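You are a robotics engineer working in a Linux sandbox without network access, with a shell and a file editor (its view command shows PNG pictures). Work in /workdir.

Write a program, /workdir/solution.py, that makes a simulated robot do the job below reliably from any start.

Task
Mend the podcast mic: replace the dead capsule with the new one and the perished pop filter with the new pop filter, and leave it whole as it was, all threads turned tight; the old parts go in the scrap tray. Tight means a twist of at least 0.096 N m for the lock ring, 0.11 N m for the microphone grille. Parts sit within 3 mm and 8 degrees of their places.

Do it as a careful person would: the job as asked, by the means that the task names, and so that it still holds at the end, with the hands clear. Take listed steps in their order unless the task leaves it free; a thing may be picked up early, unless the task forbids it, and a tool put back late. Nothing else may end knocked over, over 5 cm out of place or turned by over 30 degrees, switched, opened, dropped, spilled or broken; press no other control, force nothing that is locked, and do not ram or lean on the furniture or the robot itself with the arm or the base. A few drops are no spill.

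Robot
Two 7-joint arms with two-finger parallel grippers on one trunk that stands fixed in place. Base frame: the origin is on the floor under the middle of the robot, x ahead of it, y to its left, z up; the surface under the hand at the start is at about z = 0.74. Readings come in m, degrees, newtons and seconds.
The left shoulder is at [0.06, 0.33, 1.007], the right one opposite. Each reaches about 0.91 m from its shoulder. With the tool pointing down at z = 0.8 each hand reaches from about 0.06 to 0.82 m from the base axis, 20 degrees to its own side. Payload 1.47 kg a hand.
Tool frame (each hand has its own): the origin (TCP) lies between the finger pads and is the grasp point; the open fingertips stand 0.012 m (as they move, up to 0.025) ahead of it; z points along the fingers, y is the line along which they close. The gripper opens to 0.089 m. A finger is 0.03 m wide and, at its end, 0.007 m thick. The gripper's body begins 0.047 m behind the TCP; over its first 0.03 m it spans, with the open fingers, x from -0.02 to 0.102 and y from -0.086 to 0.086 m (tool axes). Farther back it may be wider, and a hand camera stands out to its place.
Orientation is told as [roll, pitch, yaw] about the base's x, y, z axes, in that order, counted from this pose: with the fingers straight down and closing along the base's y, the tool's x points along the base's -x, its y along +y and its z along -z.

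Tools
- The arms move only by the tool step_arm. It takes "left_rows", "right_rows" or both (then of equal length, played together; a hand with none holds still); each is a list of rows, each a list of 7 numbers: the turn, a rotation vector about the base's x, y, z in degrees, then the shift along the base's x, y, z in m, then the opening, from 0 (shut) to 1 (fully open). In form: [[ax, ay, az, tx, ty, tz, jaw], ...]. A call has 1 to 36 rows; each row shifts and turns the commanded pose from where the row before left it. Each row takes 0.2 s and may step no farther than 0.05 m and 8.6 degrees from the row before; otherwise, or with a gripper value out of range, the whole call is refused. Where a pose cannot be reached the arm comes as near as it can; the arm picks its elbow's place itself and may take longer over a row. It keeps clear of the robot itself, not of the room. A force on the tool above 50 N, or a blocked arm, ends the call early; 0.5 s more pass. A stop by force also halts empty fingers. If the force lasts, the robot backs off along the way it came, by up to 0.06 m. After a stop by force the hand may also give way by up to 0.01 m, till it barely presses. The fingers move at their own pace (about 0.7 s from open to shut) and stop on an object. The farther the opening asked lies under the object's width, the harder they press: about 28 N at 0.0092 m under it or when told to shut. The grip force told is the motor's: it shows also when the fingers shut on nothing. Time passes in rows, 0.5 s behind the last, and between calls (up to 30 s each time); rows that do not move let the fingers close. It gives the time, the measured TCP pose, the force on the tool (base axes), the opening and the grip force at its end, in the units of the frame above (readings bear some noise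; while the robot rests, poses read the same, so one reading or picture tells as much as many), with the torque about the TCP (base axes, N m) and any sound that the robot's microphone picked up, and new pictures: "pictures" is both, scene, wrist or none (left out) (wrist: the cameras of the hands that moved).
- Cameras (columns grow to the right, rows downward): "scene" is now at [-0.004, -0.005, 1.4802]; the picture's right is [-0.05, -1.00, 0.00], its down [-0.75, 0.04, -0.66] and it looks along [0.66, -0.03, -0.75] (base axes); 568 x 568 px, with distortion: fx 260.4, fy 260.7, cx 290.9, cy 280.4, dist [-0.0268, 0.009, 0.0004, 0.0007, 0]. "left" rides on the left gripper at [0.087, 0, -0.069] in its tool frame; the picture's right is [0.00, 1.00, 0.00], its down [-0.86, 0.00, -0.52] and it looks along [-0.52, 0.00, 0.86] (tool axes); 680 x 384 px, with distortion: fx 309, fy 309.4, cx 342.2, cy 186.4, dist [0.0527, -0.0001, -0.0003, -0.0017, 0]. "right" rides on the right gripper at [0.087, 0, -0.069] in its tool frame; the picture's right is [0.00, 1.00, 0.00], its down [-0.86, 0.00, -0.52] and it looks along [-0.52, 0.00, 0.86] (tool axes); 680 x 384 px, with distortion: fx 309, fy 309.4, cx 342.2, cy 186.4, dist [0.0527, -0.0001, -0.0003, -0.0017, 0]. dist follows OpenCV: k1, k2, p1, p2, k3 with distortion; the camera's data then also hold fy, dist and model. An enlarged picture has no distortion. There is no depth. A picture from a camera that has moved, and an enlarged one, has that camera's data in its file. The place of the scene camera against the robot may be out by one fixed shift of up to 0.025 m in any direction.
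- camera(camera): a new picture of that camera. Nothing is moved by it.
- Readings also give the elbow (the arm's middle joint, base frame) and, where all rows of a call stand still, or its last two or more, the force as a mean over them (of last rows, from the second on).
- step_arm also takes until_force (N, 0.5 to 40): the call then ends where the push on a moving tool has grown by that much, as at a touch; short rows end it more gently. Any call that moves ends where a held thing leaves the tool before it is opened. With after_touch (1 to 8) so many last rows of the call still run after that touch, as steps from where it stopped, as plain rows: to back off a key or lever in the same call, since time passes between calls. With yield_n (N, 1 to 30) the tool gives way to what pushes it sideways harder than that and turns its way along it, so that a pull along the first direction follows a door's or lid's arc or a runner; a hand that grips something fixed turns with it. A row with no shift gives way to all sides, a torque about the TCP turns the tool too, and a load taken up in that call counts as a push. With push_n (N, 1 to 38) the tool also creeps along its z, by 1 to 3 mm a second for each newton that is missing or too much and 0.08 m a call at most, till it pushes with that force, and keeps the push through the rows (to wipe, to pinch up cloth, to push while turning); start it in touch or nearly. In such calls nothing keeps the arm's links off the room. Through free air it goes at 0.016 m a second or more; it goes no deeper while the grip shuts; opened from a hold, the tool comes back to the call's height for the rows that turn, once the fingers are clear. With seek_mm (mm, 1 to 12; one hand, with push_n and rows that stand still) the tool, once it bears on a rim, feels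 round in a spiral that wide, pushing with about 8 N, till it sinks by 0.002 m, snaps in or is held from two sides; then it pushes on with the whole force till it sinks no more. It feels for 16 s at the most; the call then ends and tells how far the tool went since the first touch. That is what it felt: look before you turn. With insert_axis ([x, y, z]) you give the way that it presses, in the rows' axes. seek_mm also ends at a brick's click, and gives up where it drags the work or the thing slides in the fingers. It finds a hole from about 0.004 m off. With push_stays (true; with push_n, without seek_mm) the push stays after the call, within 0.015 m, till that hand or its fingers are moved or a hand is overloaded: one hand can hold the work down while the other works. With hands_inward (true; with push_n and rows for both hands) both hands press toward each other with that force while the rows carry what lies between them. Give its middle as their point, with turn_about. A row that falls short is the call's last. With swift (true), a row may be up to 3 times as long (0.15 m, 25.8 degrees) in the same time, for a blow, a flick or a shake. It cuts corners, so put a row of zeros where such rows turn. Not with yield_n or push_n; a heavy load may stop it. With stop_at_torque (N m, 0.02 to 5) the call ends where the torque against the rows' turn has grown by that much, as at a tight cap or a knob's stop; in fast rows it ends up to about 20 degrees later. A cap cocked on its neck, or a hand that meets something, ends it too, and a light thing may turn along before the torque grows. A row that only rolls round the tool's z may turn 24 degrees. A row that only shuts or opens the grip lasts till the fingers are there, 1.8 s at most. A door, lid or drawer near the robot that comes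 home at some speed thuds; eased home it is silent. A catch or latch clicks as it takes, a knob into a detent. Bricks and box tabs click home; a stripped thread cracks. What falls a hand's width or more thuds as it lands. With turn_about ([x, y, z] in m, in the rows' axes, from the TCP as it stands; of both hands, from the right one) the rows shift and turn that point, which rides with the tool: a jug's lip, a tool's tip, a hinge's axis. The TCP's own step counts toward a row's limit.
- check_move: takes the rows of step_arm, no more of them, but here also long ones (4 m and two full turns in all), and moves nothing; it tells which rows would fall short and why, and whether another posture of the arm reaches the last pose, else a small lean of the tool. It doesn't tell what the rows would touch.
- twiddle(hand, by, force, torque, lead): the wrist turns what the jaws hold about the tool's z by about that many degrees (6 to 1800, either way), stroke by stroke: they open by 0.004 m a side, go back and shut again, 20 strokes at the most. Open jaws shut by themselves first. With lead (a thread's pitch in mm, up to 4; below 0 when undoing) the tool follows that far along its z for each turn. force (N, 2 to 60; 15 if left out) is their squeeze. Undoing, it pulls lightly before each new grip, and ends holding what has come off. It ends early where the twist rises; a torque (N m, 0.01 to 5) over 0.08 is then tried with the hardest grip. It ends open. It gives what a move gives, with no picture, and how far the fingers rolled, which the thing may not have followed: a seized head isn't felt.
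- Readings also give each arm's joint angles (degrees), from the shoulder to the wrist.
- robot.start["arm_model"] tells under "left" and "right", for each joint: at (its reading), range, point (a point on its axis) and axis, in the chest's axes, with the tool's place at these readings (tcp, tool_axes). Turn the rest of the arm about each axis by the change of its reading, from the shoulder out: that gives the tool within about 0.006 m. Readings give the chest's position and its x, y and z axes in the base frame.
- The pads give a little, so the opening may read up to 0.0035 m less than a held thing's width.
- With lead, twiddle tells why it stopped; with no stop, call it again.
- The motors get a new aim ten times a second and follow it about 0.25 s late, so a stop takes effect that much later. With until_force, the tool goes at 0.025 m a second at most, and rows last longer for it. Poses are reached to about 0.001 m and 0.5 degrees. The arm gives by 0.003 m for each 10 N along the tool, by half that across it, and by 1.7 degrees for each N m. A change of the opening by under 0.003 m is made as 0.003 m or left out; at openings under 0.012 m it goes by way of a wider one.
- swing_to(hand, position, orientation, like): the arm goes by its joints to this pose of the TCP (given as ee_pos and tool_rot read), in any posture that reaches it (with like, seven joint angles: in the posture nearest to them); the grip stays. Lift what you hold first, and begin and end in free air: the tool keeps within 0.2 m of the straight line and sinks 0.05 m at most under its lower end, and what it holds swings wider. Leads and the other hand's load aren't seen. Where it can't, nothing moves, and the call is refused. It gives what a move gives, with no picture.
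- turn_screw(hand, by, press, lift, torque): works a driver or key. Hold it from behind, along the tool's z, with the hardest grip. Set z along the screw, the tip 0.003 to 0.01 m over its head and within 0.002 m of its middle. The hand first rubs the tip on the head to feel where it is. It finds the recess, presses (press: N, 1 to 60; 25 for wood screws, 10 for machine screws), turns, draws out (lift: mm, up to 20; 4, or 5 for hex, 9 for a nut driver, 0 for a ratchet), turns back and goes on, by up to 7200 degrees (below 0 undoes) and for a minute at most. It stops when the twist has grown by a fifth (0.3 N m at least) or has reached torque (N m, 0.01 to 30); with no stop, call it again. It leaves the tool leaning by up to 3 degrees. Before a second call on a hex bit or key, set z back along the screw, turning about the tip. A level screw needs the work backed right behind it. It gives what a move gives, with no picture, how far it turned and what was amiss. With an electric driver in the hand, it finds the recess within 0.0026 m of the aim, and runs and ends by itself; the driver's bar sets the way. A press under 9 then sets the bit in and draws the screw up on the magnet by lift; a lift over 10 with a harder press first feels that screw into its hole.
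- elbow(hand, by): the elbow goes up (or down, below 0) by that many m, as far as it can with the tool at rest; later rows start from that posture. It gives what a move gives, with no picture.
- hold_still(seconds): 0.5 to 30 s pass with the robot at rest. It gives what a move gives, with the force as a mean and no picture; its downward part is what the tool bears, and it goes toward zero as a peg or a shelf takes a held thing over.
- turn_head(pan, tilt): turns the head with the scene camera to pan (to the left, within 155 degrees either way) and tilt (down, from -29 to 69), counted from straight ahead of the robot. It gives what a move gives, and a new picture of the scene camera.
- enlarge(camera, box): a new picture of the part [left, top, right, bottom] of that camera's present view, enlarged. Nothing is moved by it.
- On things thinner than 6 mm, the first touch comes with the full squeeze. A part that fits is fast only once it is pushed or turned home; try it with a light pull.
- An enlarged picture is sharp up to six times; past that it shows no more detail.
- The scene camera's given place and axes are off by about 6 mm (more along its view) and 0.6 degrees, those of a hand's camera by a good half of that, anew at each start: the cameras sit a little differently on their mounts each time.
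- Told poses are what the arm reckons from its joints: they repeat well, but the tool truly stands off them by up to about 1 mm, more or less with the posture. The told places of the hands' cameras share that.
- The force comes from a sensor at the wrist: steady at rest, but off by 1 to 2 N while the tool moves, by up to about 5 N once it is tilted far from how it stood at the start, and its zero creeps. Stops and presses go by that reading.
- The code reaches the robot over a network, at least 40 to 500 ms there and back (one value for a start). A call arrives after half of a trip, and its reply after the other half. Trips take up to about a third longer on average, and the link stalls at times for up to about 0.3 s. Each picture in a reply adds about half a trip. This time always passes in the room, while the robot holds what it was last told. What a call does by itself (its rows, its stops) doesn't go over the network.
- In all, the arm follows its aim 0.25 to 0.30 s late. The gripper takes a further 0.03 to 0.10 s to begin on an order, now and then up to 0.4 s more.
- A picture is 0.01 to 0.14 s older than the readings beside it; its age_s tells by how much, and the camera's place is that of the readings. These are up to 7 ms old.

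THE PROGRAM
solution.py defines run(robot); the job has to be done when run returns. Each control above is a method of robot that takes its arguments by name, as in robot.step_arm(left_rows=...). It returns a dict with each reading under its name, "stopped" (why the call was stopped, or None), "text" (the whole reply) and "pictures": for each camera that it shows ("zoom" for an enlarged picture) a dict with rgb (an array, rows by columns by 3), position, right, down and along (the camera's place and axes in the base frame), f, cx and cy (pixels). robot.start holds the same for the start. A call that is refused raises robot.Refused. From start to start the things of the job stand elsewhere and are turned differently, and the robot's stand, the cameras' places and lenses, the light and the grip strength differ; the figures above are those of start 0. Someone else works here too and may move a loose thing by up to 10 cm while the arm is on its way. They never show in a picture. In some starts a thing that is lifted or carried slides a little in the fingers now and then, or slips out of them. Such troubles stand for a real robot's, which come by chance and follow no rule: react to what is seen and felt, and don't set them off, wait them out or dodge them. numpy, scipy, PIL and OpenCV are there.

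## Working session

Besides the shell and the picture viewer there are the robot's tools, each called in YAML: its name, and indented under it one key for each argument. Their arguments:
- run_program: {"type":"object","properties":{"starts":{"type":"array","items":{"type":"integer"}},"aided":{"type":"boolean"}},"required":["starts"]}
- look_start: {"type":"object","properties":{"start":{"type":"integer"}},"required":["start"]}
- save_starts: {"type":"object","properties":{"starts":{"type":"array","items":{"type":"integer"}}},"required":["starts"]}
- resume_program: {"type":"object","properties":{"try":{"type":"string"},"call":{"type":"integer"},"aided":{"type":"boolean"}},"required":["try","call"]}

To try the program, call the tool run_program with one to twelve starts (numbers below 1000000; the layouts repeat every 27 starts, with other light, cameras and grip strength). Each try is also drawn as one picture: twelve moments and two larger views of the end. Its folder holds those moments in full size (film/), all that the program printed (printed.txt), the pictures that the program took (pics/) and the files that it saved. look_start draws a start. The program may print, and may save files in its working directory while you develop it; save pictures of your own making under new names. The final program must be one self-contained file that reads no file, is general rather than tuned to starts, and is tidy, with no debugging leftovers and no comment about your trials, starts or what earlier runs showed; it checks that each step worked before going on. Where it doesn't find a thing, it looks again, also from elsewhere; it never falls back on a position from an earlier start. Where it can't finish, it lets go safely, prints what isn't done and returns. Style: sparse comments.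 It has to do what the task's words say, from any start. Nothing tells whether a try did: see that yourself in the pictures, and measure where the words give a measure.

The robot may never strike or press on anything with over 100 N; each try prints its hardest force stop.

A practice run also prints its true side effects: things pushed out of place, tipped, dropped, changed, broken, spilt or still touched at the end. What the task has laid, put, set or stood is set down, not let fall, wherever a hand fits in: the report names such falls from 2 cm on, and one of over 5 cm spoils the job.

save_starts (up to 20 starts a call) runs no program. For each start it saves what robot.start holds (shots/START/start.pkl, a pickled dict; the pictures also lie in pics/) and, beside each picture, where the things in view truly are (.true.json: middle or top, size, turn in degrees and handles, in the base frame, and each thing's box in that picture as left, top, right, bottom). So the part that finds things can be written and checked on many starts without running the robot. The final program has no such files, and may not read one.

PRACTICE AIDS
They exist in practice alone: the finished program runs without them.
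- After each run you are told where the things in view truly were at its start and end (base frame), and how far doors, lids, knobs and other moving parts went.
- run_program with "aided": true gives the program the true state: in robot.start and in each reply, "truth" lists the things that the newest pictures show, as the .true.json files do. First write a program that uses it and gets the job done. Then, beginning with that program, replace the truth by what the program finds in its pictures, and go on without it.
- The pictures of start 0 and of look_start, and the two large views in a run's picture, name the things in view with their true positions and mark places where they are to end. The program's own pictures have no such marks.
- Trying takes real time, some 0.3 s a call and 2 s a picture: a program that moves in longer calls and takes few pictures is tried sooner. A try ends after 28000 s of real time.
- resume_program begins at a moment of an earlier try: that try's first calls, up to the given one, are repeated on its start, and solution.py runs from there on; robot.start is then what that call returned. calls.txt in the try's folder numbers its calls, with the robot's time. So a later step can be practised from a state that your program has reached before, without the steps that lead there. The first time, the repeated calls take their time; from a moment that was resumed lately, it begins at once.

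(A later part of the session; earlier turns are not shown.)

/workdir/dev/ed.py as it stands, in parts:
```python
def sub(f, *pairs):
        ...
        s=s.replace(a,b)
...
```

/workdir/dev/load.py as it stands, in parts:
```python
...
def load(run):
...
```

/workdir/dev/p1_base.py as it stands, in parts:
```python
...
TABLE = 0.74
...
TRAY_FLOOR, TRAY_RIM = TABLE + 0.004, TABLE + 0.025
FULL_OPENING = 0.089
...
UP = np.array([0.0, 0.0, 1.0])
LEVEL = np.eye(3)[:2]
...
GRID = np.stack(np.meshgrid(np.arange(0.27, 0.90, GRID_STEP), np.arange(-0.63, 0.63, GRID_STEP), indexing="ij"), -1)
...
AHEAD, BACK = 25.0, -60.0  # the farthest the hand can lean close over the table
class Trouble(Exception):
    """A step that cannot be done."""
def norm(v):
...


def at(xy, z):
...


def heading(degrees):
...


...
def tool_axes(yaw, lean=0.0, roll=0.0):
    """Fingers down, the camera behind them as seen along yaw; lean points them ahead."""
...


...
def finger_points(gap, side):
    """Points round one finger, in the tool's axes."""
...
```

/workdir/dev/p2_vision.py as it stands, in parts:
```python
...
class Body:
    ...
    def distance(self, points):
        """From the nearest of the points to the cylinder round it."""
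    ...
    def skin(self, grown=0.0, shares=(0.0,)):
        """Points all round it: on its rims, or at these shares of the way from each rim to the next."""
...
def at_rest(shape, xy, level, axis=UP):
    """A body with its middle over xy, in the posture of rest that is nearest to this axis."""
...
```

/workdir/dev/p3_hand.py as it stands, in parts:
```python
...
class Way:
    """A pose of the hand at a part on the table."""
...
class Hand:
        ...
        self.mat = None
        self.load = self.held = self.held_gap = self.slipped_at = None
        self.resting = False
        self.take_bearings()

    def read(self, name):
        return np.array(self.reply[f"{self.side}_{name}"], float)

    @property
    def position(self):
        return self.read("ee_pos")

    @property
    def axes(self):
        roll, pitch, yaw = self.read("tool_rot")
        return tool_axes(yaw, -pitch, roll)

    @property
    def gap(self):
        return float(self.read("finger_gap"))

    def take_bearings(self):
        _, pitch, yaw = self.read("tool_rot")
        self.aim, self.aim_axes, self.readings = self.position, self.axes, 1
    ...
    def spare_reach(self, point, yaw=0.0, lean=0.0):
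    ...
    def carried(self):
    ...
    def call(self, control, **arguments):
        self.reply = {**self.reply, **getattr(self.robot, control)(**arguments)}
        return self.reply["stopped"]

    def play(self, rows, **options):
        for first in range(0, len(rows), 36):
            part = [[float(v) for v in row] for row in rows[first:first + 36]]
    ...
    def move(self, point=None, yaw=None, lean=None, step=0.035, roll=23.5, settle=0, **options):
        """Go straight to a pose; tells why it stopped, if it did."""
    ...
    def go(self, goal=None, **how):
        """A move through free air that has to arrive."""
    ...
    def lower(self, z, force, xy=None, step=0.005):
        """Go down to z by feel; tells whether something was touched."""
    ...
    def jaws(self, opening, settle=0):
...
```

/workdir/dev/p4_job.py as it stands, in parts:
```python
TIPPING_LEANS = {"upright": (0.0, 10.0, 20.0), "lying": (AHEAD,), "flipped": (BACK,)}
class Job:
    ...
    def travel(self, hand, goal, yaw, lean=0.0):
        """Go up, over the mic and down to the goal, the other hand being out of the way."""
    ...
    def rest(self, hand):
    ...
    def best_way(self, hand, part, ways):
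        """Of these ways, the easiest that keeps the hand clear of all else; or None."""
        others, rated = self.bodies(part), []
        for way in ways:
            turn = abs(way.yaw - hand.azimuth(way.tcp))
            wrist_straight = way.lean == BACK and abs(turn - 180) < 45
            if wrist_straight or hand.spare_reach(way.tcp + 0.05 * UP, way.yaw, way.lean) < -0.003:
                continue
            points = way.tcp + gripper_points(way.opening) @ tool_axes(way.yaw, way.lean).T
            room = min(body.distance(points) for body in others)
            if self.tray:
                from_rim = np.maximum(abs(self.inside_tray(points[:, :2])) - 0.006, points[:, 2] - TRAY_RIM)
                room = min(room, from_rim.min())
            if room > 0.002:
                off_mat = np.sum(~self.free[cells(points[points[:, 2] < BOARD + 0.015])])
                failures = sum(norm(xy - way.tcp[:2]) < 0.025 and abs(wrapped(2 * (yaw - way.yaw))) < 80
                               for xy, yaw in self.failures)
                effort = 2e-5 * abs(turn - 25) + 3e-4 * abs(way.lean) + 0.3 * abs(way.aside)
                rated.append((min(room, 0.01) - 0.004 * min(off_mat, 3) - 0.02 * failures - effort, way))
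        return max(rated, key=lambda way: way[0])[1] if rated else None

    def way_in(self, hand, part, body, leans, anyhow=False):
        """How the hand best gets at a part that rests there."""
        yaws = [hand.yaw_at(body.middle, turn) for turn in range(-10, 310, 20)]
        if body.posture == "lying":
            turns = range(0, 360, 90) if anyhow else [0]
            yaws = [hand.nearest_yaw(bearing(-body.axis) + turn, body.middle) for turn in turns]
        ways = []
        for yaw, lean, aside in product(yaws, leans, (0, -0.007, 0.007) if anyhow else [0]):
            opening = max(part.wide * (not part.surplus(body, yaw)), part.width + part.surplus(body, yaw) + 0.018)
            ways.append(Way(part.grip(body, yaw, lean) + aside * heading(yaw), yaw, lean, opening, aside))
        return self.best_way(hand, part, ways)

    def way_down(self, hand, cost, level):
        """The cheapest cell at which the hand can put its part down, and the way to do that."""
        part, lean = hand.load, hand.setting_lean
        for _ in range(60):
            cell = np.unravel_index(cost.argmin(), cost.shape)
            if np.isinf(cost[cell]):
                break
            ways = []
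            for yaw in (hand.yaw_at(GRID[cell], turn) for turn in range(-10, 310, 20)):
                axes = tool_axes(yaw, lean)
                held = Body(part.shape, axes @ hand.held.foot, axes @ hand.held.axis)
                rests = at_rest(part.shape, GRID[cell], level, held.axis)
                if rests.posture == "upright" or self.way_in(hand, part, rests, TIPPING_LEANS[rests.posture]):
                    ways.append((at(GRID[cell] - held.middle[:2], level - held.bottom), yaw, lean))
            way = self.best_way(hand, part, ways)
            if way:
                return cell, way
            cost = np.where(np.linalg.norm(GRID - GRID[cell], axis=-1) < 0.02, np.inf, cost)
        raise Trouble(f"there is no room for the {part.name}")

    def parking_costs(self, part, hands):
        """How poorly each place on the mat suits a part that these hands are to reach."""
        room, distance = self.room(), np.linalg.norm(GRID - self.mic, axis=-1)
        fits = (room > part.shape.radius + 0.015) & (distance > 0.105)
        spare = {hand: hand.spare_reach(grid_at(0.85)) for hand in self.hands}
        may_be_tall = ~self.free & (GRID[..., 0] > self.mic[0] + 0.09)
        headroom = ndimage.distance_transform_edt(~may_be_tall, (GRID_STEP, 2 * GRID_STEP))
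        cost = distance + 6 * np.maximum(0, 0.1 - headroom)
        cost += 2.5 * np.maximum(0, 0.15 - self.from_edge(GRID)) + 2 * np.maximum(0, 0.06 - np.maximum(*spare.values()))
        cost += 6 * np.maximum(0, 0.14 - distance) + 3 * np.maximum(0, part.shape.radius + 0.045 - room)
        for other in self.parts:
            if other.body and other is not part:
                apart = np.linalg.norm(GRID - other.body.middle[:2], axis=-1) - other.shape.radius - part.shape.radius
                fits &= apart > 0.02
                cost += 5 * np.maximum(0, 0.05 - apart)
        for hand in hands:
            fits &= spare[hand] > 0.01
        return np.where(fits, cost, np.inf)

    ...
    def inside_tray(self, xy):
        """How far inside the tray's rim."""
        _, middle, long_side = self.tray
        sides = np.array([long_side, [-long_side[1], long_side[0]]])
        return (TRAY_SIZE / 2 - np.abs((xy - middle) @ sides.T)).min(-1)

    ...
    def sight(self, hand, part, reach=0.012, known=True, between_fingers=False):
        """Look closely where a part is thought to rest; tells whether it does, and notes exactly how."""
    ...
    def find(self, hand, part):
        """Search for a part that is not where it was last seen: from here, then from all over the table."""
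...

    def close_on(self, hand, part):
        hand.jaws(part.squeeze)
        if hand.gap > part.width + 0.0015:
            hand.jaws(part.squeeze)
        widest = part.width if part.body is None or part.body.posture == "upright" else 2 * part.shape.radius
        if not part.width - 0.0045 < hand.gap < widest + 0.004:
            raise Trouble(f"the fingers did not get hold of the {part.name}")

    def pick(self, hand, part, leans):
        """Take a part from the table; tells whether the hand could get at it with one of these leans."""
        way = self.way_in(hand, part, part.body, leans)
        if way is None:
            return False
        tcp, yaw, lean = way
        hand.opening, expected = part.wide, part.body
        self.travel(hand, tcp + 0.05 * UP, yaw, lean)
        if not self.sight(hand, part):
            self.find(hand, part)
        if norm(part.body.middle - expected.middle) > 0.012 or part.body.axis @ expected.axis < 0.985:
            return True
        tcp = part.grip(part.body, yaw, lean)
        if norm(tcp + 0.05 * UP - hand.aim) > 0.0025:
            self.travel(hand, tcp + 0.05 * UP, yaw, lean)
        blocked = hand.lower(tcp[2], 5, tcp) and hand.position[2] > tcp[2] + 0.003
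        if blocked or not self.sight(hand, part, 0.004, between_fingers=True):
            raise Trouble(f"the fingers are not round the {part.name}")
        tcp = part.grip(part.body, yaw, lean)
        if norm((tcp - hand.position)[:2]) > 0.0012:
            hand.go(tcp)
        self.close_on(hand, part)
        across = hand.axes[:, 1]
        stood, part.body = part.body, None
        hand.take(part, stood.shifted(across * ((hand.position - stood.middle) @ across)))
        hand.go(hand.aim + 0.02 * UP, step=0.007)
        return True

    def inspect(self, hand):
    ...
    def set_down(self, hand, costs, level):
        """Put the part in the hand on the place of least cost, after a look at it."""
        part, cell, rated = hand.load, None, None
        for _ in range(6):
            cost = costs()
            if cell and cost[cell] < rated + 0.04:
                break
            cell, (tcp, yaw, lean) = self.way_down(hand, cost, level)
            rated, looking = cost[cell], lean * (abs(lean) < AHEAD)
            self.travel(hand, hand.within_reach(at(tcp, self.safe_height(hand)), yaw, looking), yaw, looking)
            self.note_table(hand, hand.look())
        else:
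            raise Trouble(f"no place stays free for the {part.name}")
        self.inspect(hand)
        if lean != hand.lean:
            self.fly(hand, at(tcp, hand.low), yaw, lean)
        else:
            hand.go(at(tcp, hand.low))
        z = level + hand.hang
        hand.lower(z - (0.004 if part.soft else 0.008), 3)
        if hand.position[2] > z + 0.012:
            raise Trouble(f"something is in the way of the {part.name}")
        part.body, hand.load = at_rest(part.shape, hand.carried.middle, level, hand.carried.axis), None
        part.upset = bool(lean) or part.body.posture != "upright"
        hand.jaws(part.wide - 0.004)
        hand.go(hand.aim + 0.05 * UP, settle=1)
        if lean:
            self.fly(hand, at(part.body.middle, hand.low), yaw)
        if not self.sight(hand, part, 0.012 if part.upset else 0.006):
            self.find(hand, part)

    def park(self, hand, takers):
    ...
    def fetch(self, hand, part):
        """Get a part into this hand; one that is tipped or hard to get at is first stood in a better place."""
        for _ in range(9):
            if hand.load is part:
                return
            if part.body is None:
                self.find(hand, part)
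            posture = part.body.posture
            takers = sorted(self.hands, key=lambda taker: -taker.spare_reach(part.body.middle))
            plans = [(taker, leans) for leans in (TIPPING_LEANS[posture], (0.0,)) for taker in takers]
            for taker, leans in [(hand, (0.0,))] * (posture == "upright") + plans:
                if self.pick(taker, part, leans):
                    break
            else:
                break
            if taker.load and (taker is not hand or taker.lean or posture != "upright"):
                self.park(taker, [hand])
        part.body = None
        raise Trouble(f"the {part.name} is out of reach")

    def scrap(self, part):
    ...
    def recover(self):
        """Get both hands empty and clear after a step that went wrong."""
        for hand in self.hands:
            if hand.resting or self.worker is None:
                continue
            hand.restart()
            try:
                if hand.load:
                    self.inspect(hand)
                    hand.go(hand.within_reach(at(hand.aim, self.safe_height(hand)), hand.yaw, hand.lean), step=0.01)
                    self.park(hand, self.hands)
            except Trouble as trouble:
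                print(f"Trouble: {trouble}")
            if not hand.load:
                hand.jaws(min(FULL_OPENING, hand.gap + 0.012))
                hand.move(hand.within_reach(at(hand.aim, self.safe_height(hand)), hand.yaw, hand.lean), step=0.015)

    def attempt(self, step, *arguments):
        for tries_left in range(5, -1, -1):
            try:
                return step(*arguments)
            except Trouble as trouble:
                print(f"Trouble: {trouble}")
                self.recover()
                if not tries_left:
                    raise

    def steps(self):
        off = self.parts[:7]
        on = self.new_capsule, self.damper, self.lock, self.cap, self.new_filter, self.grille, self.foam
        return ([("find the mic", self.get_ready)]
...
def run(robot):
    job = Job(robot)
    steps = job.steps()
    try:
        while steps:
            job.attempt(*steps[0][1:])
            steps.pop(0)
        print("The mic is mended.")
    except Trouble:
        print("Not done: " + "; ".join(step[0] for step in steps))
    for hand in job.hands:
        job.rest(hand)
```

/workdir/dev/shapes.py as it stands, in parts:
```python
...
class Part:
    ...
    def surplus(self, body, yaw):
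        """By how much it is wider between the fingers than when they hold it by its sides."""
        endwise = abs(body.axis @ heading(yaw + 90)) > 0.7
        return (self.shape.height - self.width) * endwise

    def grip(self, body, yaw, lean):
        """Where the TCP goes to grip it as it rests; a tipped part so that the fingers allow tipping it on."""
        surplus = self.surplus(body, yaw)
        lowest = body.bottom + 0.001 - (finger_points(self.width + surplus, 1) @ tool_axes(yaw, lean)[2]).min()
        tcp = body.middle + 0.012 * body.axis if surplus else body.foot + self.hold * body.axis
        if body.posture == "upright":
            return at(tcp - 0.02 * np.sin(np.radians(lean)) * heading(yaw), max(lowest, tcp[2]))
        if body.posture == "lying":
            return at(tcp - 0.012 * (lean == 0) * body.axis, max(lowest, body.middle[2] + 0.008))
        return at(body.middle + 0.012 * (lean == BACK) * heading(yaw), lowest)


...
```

```bash
cd /workdir/dev; cat debug.py debug2.py res.py fake.py build.sh py.sh ed.py lg.sh odd.sh exp.sh; cat /tmp/fe.py
```

```text
# ---- debug layer ----
import pickle as _pickle, sys as _sys, time as _time, traceback as _tb, builtins as _b
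class Spy:
    def __init__(s, robot):
        s.r = robot; s.start = robot.start; s.Refused = robot.Refused; s.truth = {}; s.now = {}; s.data = []; s.n = 0
        s.log = open('log.txt', 'w'); s.t = 0; s.last = robot.start; s.up('start', {}, robot.start); s.cpu = _time.process_time()
    def note(s, *a):
        s.log.write('# ' + ' '.join(str(np.round(x, 4).tolist()) if isinstance(x, (np.ndarray, float)) else str(x) for x in a) + '\n'); s.log.flush()
    def where(s):
        f = _sys._getframe(2); names = []
        while f:
            if f.f_code.co_name not in ('<lambda>', 'call', 'run', '_run', '<module>', 'play', 'up') and 'solution' in f.f_code.co_filename: names.append(f.f_code.co_name)
            f = f.f_back
        return '<'.join(names[:6])
    def up(s, name, k, r):
        t = r.get('truth')
        if t is not None:
            s.now = {x['name']: x for x in (t['things'] if isinstance(t, dict) else t)}; s.truth.update(s.now)
        s.t = r.get('t', s.t); s.last = {**s.last, **{a: b for a, b in r.items() if a != 'pictures'}}
        side = 'left' if 'left_rows' in k or k.get('hand') == 'left' or k.get('camera') == 'left' else 'right'
        d = ''
        for key, v in k.items():
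            if key.endswith('_rows'):
                a = np.array(v); d += ' n%d turn%s shift%s jaw%.4f' % (len(a), np.round(a[:, :3].sum(0), 1).tolist(), np.round(a[:, 3:6].sum(0) * 1000, 1).tolist(), a[-1, 6] * 0.089)
            elif key not in ('hand', 'camera'): d += ' %s=%s' % (key, v)
        L = s.last; g = lambda n: L.get(side + '_' + n)
        line = '%d %.1f %s %s%s' % (s.n, s.t, name, side[0].upper(), d)
        if name not in ('camera', 'enlarge'):
            line += ' -> p%s r%s F%s M%s gap%s g%s j%s' % (g('ee_pos'), g('tool_rot'), g('ft_force'), g('moment'), g('finger_gap'), g('gripper_force'), [round(x) for x in g('joint angles')])
        if r.get('stopped'): line += ' STOP ' + str(r['stopped'])
        extra = {a: r[a] for a in r if a not in s.start and 'joints allow' not in a and 'mean' not in a and not any(w in a for w in ('taken', 'times'))}
        if extra and name != 'start': line += ' EXTRA ' + str(extra)
        for cam, p in (r.get('pictures') or {}).items():
            line += ' pic%d' % len(s.data)
            s.data.append(dict(tag=s.where() + ' ' + cam, pic=p, truth=dict(s.now), all=dict(s.truth), side=side, pos=np.array(g('ee_pos')), rot=np.array(g('tool_rot')), gap=g('finger_gap'), t=s.t, call=s.n))
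        s.log.write(line.replace(', ', ',') + ' @' + s.where() + '\n'); s.log.flush(); s.n += 1
        return r
    def __getattr__(s, n):
        def call(**k): return s.up(n, k, getattr(s.r, n)(**k))
        return call
    def save(s):
        for d in s.data:
            d['pic'] = {**d['pic'], 'rgb': cv2.imencode('.png', d['pic']['rgb'])[1]}
        _pickle.dump(s.data, open('data.pkl', 'wb'))
_view = Hand.view
def _hview(self, picture):
    self.robot.data[-1].update(mount=self.mount, correction=self.correction.copy(), mat=getattr(self, 'mat', None)); return _view(self, picture)
Hand.view = _hview
_run = run
def run(robot):
    global SPY
    SPY = Spy(robot)
    try:
        _run(SPY)
    except Exception:
        print(_tb.format_exc()[-1500:]); SPY.note(_tb.format_exc())
    print('t %.0f calls %d cpu %.0f' % (SPY.t, SPY.n, _time.process_time() - SPY.cpu)); SPY.save()

_TN = {'grille': 'microphone grille'}
def _truth(part):
    t = SPY.now.get(_TN.get(part.name, part.name))
    return t
def _wrap(cls, name, after):
    f = getattr(cls, name)
    def g(self, *a, **k):
        try: r = f(self, *a, **k)
        except Trouble as e:
            SPY.note('!!', name, 'raised', e); raise
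        try: after(self, r, *a, **k)
        except Exception as e: SPY.note('debug error', name, repr(e))
        return r
    setattr(cls, name, g)
_Q = []
def _loc(self, r, body, *a, **k): _Q.append('q%.2f d%s t%.1f' % (r[1], np.round((r[0].foot - body.foot) * 1000, 1).tolist(), r[0].tilt))
_wrap(View, 'locate', _loc)
_wrap(View, 'recognise', lambda s, r, body, reach, others=(): _Q.append('REC %s q%.2f e%.1f' % (r[0].posture, r[1], s.evidence(r[0], others))))
def _ll(self, r, hand, view, part, body):
    c = view.colours_of(body, self.in_view(hand, part)) - hand.mat
    _Q.append('col%s n%d %s' % (np.round(np.median(c, 0).astype(float), 2).tolist() if len(c) else None, len(c), r))
_wrap(Job, 'looks_like', _ll)
def _q():
    s = ' | '.join(_Q); _Q.clear(); return s
def _err(part, body):
    t = _truth(part)
    if t is None or body is None: return 'truth? ' + ('unseen' if t is None else str((t['centre'], t['tilt'])))
    return 'err%s tilt%s' % (np.round((body.middle - t['centre']) * 1000, 1).tolist(), t['tilt'])
_wrap(Job, 'sight', lambda s, r, hand, part, *a, **k: SPY.note('SIGHT', part.name, r, part.body.posture, round(bearing(part.body.axis)), part.body.middle, _err(part, part.body), _q()))
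_wrap(Job, 'inspect', lambda s, r, hand: SPY.note('INSPECT', hand.load.name, r, 'held', np.round(hand.held.foot * 1000, 1), _err(hand.load, hand.carried), _q()))
_wrap(Job, 'seen_on_mic', lambda s, r, part: SPY.note('ONMIC', part.name, r, _err(part, s.on_mic(part)), _q()))
def _mic(s):
    t = SPY.now.get('podcast mic'); return 'true %s yaw %s' % (t['centre'], t['yaw']) if t else ''
_wrap(Job, 'go_over_mic', lambda s, r: SPY.note('MIC', s.mic, _mic(s), _q()))
_wrap(Job, 'calibrate', lambda s, r, hand: SPY.note('CALIB', hand.side, hand.correction * 1000, s.mic, _mic(s), _q()))
_wrap(Job, 'survey', lambda s, r: SPY.note('SURVEY mic', s.mic, 'tray', *(s.tray or [None]), *[h.mat.astype(float) for h in s.hands]))
_wrap(Job, 'screw', lambda s, r, part: SPY.note('SCREW', part.name, r))
def _park(s, r, hand, *a):
    SPY.data.append(dict(tag='map', pic=dict(rgb=np.dstack([s.free * np.uint8(200)] * 3)), call=SPY.n))
_wrap(Job, 'park', _park)
_cal = calibrate
def calibrate(*a, **k):
    r = _cal(*a, **k); _Q.append('apart %s' % (np.round((r[1][0].foot - r[1][1].foot)[:2] * 1000, 1))); return r
_att = Job.attempt
def _attempt(self, step, *a):
    SPY.note('==== STEP', step.__name__, *[p.name for p in a], 't', SPY.t, 'call', SPY.n); return _att(self, step, *a)
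Job.attempt = _attempt
_STATES = {}
def _b2(b): return None if b is None else (b.foot.tolist(), b.axis.tolist())
def _state(j):
    return dict(mic=None if j.mic is None else np.array(j.mic).tolist(), tray=j.tray and (float(j.tray[0]), j.tray[1].tolist(), j.tray[2].tolist()), worker=j.worker and j.worker.side,
        free=np.packbits(j.free).tobytes(), stack=[p.name for p in j.stack], parts={p.name: (_b2(p.body), None if p.near is None else list(p.near)) for p in j.parts},
        hands=[dict(correction=h.correction.tolist(), mat=None if h.mat is None else h.mat.tolist(), resting=h.resting, load=h.load and h.load.name, held=_b2(h.held) if h.load else None, opening=float(h.opening)) for h in j.hands])
_att2 = Job.attempt
def _attempt2(self, step, *a):
    _STATES[SPY.n - 1] = (step.__name__, [p.name for p in a], _state(self)); _pickle.dump(_STATES, open('states.pkl', 'wb'))
    return _att2(self, step, *a)
Job.attempt = _attempt2
"""res.py RUN CALL : append a resume harness (state saved at that call) to solution.py"""
import sys,glob,pickle,zlib,base64
S=pickle.load(open(sorted(glob.glob('/workdir/runs/%s*/states.pkl'%sys.argv[1]))[-1],'rb'))
if len(sys.argv)<3: print({k:v[:2] for k,v in S.items()}); sys.exit()
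s=S[int(sys.argv[2])]
open('/workdir/solution.py','a').write('''
import zlib as _z, base64 as _64
_STEP, _ARGS, _S = _pickle.loads(_z.decompress(_64.b64decode(%r)))
_steps = Job.steps
def _rsteps(j):
    P = {p.name: p for p in j.parts}; B = lambda p, b: b and Body(p.shape, np.array(b[0]), np.array(b[1]))
    j.mic = np.array(_S['mic']); j.tray = _S['tray'] and tuple(np.array(v) for v in _S['tray']); j.worker = j.left if _S['worker'] == 'left' else j.right
    j.free = np.unpackbits(np.frombuffer(_S['free'], np.uint8))[:j.free.size].reshape(j.free.shape) > 0
    j.stack = [P[n] for n in _S['stack']]
    for n, (b, near) in _S['parts'].items(): P[n].body = B(P[n], b); P[n].near = None if near is None else np.array(near)
    for h, d in zip(j.hands, _S['hands']):
        h.correction = np.array(d['correction']); h.mat = np.array(d['mat']); h.resting = d['resting']; h.opening = d['opening']
        h.load = d['load'] and P[d['load']]; h.held = B(h.load, d['held']); h.slipped_at = h.position
    steps = _steps(j); i = [(s[1].__name__, [p.name for p in s[2:]]) for s in steps].index((_STEP, _ARGS))
    return steps[i:i + %d]
Job.steps = _rsteps
'''%(base64.b64encode(zlib.compress(pickle.dumps(s))).decode(), int(sys.argv[3]) if len(sys.argv)>3 else 99))
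print(s[:2])
import sys,glob,pickle
src=''.join(open('/workdir/dev/%s.py'%f).read() for f in ('p1_base','p2_vision','shapes','p3_hand','p4_job'))
exec(src)
def states(run): return pickle.load(open(sorted(glob.glob('/workdir/runs/%s*/states.pkl'%run))[-1],'rb'))
def fake(S):
    j=Job.__new__(Job); j.hands=[]; j.failures=[]
    for side in SHOULDER:
        h=Hand.__new__(Hand); h.side=side; h.sign=1 if side=='left' else -1; h.load=None; j.hands.append(h)
    j.left,j.right=j.hands; j.parts=parts()
    (j.foam, j.grille, j.old_filter, j.cap, j.lock, j.damper, j.old_capsule, j.new_capsule, j.new_filter) = j.parts
    j.mic=np.array(S['mic']); j.tray=tuple(np.array(v) for v in S['tray']); j.worker=j.left if S['worker']=='left' else j.right
    j.free=np.unpackbits(np.frombuffer(S['free'],np.uint8))[:GRID[...,0].size].reshape(GRID.shape[:2])>0
    P={p.name:p for p in j.parts}; j.stack=[P[n] for n in S['stack']]
    for n,(b,near) in S['parts'].items(): P[n].body=b and Body(P[n].shape,np.array(b[0]),np.array(b[1]))
    return j
#!/bin/sh
# build.sh [dbg]
cd /workdir/dev; cat p1_base.py p2_vision.py shapes.py p3_hand.py p4_job.py > ../solution.py
[ "$1" = dbg ] && cat debug.py debug2.py >> ../solution.py
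python3 -m py_compile ../solution.py && wc -l ../solution.py
#!/bin/sh
cd /workdir/dev; PYTHONPATH=.:$PYTHONPATH python3 "$@"
def sub(f, *pairs):
    p='/workdir/dev/'+f; s=open(p).read()
    for a,b in zip(pairs[::2],pairs[1::2]):
        assert s.count(a)==1,(s.count(a),a)
        s=s.replace(a,b)
    open(p,'w').write(s)
#!/bin/sh
# lg.sh RUN [from] [to] : compact log lines of calls from..to (with notes)
f=$(ls -d /workdir/runs/$1*/ | tail -1)log.txt
awk -v a=${2:-0} -v b=${3:-99999} '/^[0-9]/{n=$1} n>=a&&n<=b' $f | sed -e 's/step_arm/arm/; s/ turn\[-\?0.0,-\?0.0,-\?0.0\]//; s/ shift\[-\?0.0,-\?0.0,-\?0.0\]//; s/<attempt<_attempt//; s/<g</</g; s/<g</</g; s/<g$//; s/stopped in row/row/' | cut -c1-${W:-260}
#!/bin/sh
# odd.sh RUNPREFIX : unusual notes per run
for d in /workdir/runs/$1*/; do echo "== $(basename $d) $(tail -1 $d/printed.txt)"
awk '/^[0-9]/{n=$1; if($0~/heard/){match($0,/.heard.[^}]*/); print n, substr($0,RSTART,60)}; if($0~/passed its limit|blocked|left the tool/){match($0,/STOP.{0,90}/); print n, substr($0,RSTART,100), substr($0,index($0," @"),60)}} /^# (SIGHT.* False|INSPECT.* False|ONMIC.* None|!!|Traceback|debug)/{print n, substr($0,1,'${W:-210}')}' $d/log.txt; done
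#!/bin/sh
# exp.sh RUN CALL <<EOF defining exp(j) : resume state + experiment instead of the steps
cd /workdir/dev; ./build.sh dbg; ./py.sh res.py $1 $2
cat >> ../solution.py <<'E2'
def shots(j, part, tag):
    """pictures of a part from several sides and heights"""
    hand = max(j.hands, key=lambda h: h.spare_reach(part.body.middle)); m = part.body.middle
    for z, turn, reach in ((1.0, 0, .015), (0.83, 20, .012), (0.83, 110, .012), (0.83, 220, .012)):
        j.travel(hand, hand.within_reach(at(m, z)), hand.yaw_at(m, turn))
        if z > .99: hand.look(); SPY.data[-1]['tag'] = 'wide ' + tag + ' ' + part.name
        hand.zoom(m, max(part.shape.radius, part.shape.height / 2) + reach + 0.008)
        SPY.data[-1].update(tag='shot ' + tag + ' ' + part.name, body=_b2(part.body))
    SPY.note('SHOT', tag, part.name, _truth(part) and [_truth(part)[k] for k in ('centre', 'tilt', 'yaw')])
def _xsteps(j):
    _rsteps(j); exp(j); return []
Job.steps = _xsteps
E2
cat >> ../solution.py; python3 -m py_compile ../solution.py
from fake import *
rng=np.random.default_rng(0)
from collections import Counter
for run in ('062_start19','062_start17','061_start12','062_start15'):
    ST=states(run); k=[k for k in ST if ST[k][0]=='scrap'][0]
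    j=fake(ST[k][2])
    for part in (j.new_capsule,j.lock,j.grille):
        keep=part.body; C=Counter(); bad=[]
        n=0
        while n<120:
            xy=j.mic+rng.uniform(-.2,.2,2)
            if norm(xy-j.mic)>.2 or j.from_edge(xy)<0.01: continue
            ax=heading(rng.uniform(0,360)) if rng.random()<.7 else UP
            b=at_rest(part.shape,xy,TABLE,ax)
            if min(o.distance(b.skin()) for o in j.bodies(part))<0.0005 or j.inside_tray(xy)>-.02: continue
            n+=1; part.body=b
            def ok(): 
                if any(j.way_in(h,part,b,TIPPING_LEANS[b.posture]) for h in j.hands): return 'tip'
                if any(j.way_in(h,part,b,(0.,),True) for h in j.hands): return 'any'
                if any(j.way_in(h,part,b,(10.,20.),True) for h in j.hands): return 'anylean'
            r=ok()
            if not r:
                old={p:p.body for p in j.parts if p is not part}
                for p in old: p.body=None
                r=ok() and 'cleared'
                for p in old: p.body=old[p]
            C[r]+=1
            if not r: bad.append('%s d%.0f x%.2f t%.0f'%(b.posture[0],1000*norm(xy-j.mic),xy[0],1000*j.inside_tray(xy)))
        part.body=keep
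        print(run,part.name,dict(C),bad)
```

```bash
cd /workdir/dev; cat > /tmp/e.py <<'EOF'
from ed import sub
sub('shapes.py',
'''        return (self.shape.height - self.width) * endwise

    def grip(self, body, yaw, lean):
        """Where the TCP goes to grip it as it rests; a tipped part so that the fingers allow tipping it on."""
        surplus = self.surplus(body, yaw)
        lowest = body.bottom + 0.001 - (finger_points(self.width + surplus, 1) @ tool_axes(yaw, lean)[2]).min()
        tcp = body.middle + 0.012 * body.axis if surplus else body.foot + self.hold * body.axis
        if body.posture == "upright":
            return at(tcp - 0.02 * np.sin(np.radians(lean)) * heading(yaw), max(lowest, tcp[2]))
        if body.posture == "lying":
            return at(tcp - 0.012 * (lean == 0) * body.axis, max(lowest, body.middle[2] + 0.008))
        return at(body.middle + 0.012 * (lean == BACK) * heading(yaw), lowest)
''',
'''        return (self.shape.height - self.width - 0.002 * self.soft) * endwise

    def grip(self, body, yaw, lean, aside=0.0):
        """Where the TCP goes to grip it as it rests; a tipped part so that the fingers allow tipping it on."""
        surplus = self.surplus(body, yaw)
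        lowest = body.bottom + 0.001 - (finger_points(self.width + surplus, 1) @ tool_axes(yaw, lean)[2]).min()
        touch, z, behind = body.middle, lowest, 0.014
        if body.posture == "upright":
            z, behind = body.foot[2] + self.hold, 0.02
        elif body.posture == "lying":
            touch = body.middle if surplus else body.foot + (self.hold - 0.012) * body.axis
            z, behind = body.middle[2] + 0.008, 0.028
        return at(touch + (aside - behind * np.sin(np.radians(lean))) * heading(yaw), max(lowest, z))
''')
sub('p3_hand.py',
'''        self.reply = {**self.reply, **getattr(self.robot, control)(**arguments)}
''',
'''        try:
            self.reply = {**self.reply, **getattr(self.robot, control)(**arguments)}
        except self.robot.Refused as refusal:
            raise Trouble(f"the robot refused a call: {refusal}") from None
''')
sub('p4_job.py',
'''            opening = max(part.wide * (not part.surplus(body, yaw)), part.width + part.surplus(body, yaw) + 0.018)
            ways.append(Way(part.grip(body, yaw, lean) + aside * heading(yaw), yaw, lean, opening, aside))
        return self.best_way(hand, part, ways)
''',
'''            opening = part.shape.height + 0.016 if part.surplus(body, yaw) else part.wide
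            ways.append(Way(part.grip(body, yaw, lean, aside), yaw, lean, opening, aside))
        return self.best_way(hand, part, ways)

    def plan_pick(self, hand, part):
        """Which hand takes a part that this hand needs, and how; or None."""
        body = part.body
        takers = sorted(self.hands, key=lambda taker: -taker.spare_reach(body.middle))
        manners = (TIPPING_LEANS[body.posture], False), ((0.0,), True), ((10.0, 20.0, -30.0, -45.0), True)
        plans = [(((0.0,), False), hand)] * (body.posture == "upright") + list(product(manners, takers))
        for manner, taker in plans:
            way = self.way_in(taker, part, body, *manner)
            if way:
                return taker, way
        return None
''',
'''        part, lean = hand.load, hand.setting_lean
        for _ in range(60):
''',
'''        part, lean = hand.load, hand.setting_lean
        for _ in range(60):
''',
'''                    ways.append((at(GRID[cell] - held.middle[:2], level - held.bottom), yaw, lean))
''',
'''                    tcp = at(GRID[cell] - held.middle[:2], level - held.bottom)
                    ways.append(Way(tcp, yaw, lean, hand.release + 0.004))
''',
'''                cost += 5 * np.maximum(0, 0.05 - apart)
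        for hand in hands:
''',
'''                cost += 5 * np.maximum(0, (0.1 if other.upset else 0.05) - apart)
        for xy, _ in self.failures:
            cost += 0.1 * (np.linalg.norm(GRID - xy, axis=-1) < 0.03)
        for hand in hands:
''',
'''    def close_on(self, hand, part):
        hand.jaws(part.squeeze)
        if hand.gap > part.width + 0.0015:
            hand.jaws(part.squeeze)
        widest = part.width if part.body is None or part.body.posture == "upright" else 2 * part.shape.radius
        if not part.width - 0.0045 < hand.gap < widest + 0.004:
            raise Trouble(f"the fingers did not get hold of the {part.name}")

    def pick(self, hand, part, leans):
        """Take a part from the table; tells whether the hand could get at it with one of these leans."""
        way = self.way_in(hand, part, part.body, leans)
        if way is None:
            return False
        tcp, yaw, lean = way
        hand.opening, expected = part.wide, part.body
        self.travel(hand, tcp + 0.05 * UP, yaw, lean)
        if not self.sight(hand, part):
            self.find(hand, part)
        if norm(part.body.middle - expected.middle) > 0.012 or part.body.axis @ expected.axis < 0.985:
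            return True
        tcp = part.grip(part.body, yaw, lean)
''',
'''    def close_on(self, hand, part, surplus=0.0):
        width, squeeze = part.width + surplus, part.squeeze + surplus
        hand.jaws(squeeze)
        if hand.gap > width + 0.0015:
            hand.jaws(squeeze)
        widest = 2 * part.shape.radius if part.body and part.body.posture != "upright" and not surplus else width
        if not width - 0.0045 < hand.gap < widest + 0.004:
            raise Trouble(f"the fingers did not get hold of the {part.name}")

    def pick(self, hand, part, way):
        """Take a part from the table, unless it turns out to rest elsewhere."""
        yaw, lean = way.yaw, way.lean
        hand.opening, expected = way.opening, part.body
        self.travel(hand, way.tcp + 0.05 * UP, yaw, lean)
        if not self.sight(hand, part):
            self.find(hand, part)
        if norm(part.body.middle - expected.middle) > 0.012 or part.body.axis @ expected.axis < 0.985:
            return
        tcp = part.grip(part.body, yaw, lean, way.aside)
''',
'''        tcp = part.grip(part.body, yaw, lean)
        if norm((tcp - hand.position)[:2]) > 0.0012:
            hand.go(tcp)
        self.close_on(hand, part)
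''',
'''        tcp = part.grip(part.body, yaw, lean, way.aside)
        if norm((tcp - hand.position)[:2]) > 0.0012:
            hand.go(tcp)
        self.close_on(hand, part, part.surplus(part.body, yaw))
''',
'''        hand.go(hand.aim + 0.02 * UP, step=0.007)
        return True
''',
'''        hand.go(hand.aim + 0.02 * UP, step=0.007)
''',
'''            cell, (tcp, yaw, lean) = self.way_down(hand, cost, level)
''',
'''            cell, way = self.way_down(hand, cost, level)
            tcp, yaw, lean = way.tcp, way.yaw, way.lean
''',
'''        part.body, hand.load = at_rest(part.shape, hand.carried.middle, level, hand.carried.axis), None
        part.upset = bool(lean) or part.body.posture != "upright"
        hand.jaws(part.wide - 0.004)
''',
'''        part.body, release = at_rest(part.shape, hand.carried.middle, level, hand.carried.axis), hand.release
        part.upset, hand.load = bool(lean) or part.body.posture != "upright", None
        hand.jaws(release)
''',
'''            posture = part.body.posture
            takers = sorted(self.hands, key=lambda taker: -taker.spare_reach(part.body.middle))
            plans = [(taker, leans) for leans in (TIPPING_LEANS[posture], (0.0,)) for taker in takers]
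            for taker, leans in [(hand, (0.0,))] * (posture == "upright") + plans:
                if self.pick(taker, part, leans):
                    break
            else:
                break
            if taker.load and (taker is not hand or taker.lean or posture != "upright"):
                self.park(taker, [hand])
        part.body = None
        raise Trouble(f"the {part.name} is out of reach")
''',
'''            plan = self.plan_pick(hand, part)
            if plan:
                taker, way = plan
                plain = taker is hand and part.body.posture == "upright" and not (way.lean or way.aside)
                self.pick(taker, part, way)
                if taker.load and not plain:
                    self.park(taker, [hand])
            elif not self.make_way(part):
                break
        part.body = None
        raise Trouble(f"the {part.name} is out of reach")

    def make_way(self, part):
        """Move the nearest other part away from this one; tells whether there was one to move."""
        part.upset = True
        apart = {other: other.body.distance(part.body.skin()) for other in self.parts
                 if other.body and other is not part and self.inside_tray(other.body.middle[:2]) < 0}
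        for other in sorted(apart, key=apart.get):
            plan = self.plan_pick(self.worker, other) if apart[other] < 0.07 else None
            if plan:
                taker, way = plan
                self.pick(taker, other, way)
                if taker.load:
                    self.park(taker, [self.worker])
                return True
        return False
''',
'''        """How far inside the tray's rim."""
        _, middle, long_side = self.tray
''',
'''        """How far inside the tray's rim."""
        _, middle, long_side = self.tray or (None, np.zeros(2), LEVEL[0, :2])
''',
'''            if self.tray:
                from_rim = np.maximum(abs(self.inside_tray(points[:, :2])) - 0.006, points[:, 2] - TRAY_RIM)
                room = min(room, from_rim.min())
''',
'''            room = min(room, np.maximum(abs(self.inside_tray(points[:, :2])) - 0.006, points[:, 2] - TRAY_RIM).min())
''',
'''                print(f"Trouble: {trouble}")
                self.recover()
                if not tries_left:
                    raise
''',
'''                print(f"Trouble: {trouble}")
                self.failures += [self.heading_for] if self.heading_for else []
                self.recover()
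                if not tries_left:
                    raise

    def finish(self):
        """Leave both hands empty and clear of the work."""
        for hand in self.hands:
            try:
                if hand.load:
                    z, hand.load = TABLE + hand.hang - 0.005, None
                    hand.lower(z, 4)
                    hand.jaws(min(FULL_OPENING, hand.gap + 0.012))
                self.rest(hand)
            except Trouble as trouble:
                print(f"Trouble: {trouble}")
''',
'''    for hand in job.hands:
        job.rest(hand)
''',
'''    job.finish()
''')
sub('p3_hand.py',
'''    @property
    def setting_lean(self):
''',
'''    @property
    def release(self):
        """The opening that lets go of the held part."""
        return 0.012 + (self.gap if abs(self.held.axis[1]) > 0.7 else 2 * self.load.shape.radius)

    @property
    def setting_lean(self):
''')
sub('res.py', "h.slipped_at = h.position", "h.slipped_at = h.position; h.held_gap = h.gap")
EOF
./py.sh /tmp/e.py && ./build.sh dbg; grep -n "overshoot\|fingers did not get hold" /workdir/runs/06*/log.txt | head; cat /workdir/runs/062_start18/printed.txt | head -20
```

```text
1567 ../solution.py
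Trouble: the right hand did not get to [0.63  0.021 0.935]
Trouble: the right hand did not get to [0.63  0.021 0.937]
Trouble: the right hand did not get to [0.63  0.021 0.937]
Trouble: the right hand did not get to [0.63  0.021 0.936]
Trouble: the right hand did not get to [0.63  0.021 0.936]
Trouble: the right hand did not get to [0.63  0.021 0.936]
Trouble: the right hand did not get to [0.63  0.021 0.936]
Trouble: the right hand did not get to [0.63  0.021 0.937]
Trouble: the right hand did not get to [0.63  0.021 0.936]
Trouble: the right hand did not get to [0.63  0.021 0.936]
Trouble: the right hand did not get to [0.63  0.021 0.937]
Trouble: the right hand did not get to [0.63  0.021 0.937]
Not done: take off the foam windshield; take off the grille; take off the perished pop filter; take off the resonator cap; take off the lock ring; take off the damping ring; take off the dead capsule; scrap the dead capsule; scrap the perished pop filter; fit the new capsule; fit the damping ring; fit the lock ring; fit the resonator cap; fit the new pop filter; fit the grille; fit the foam windshield
t 125 calls 81 cpu 9
```

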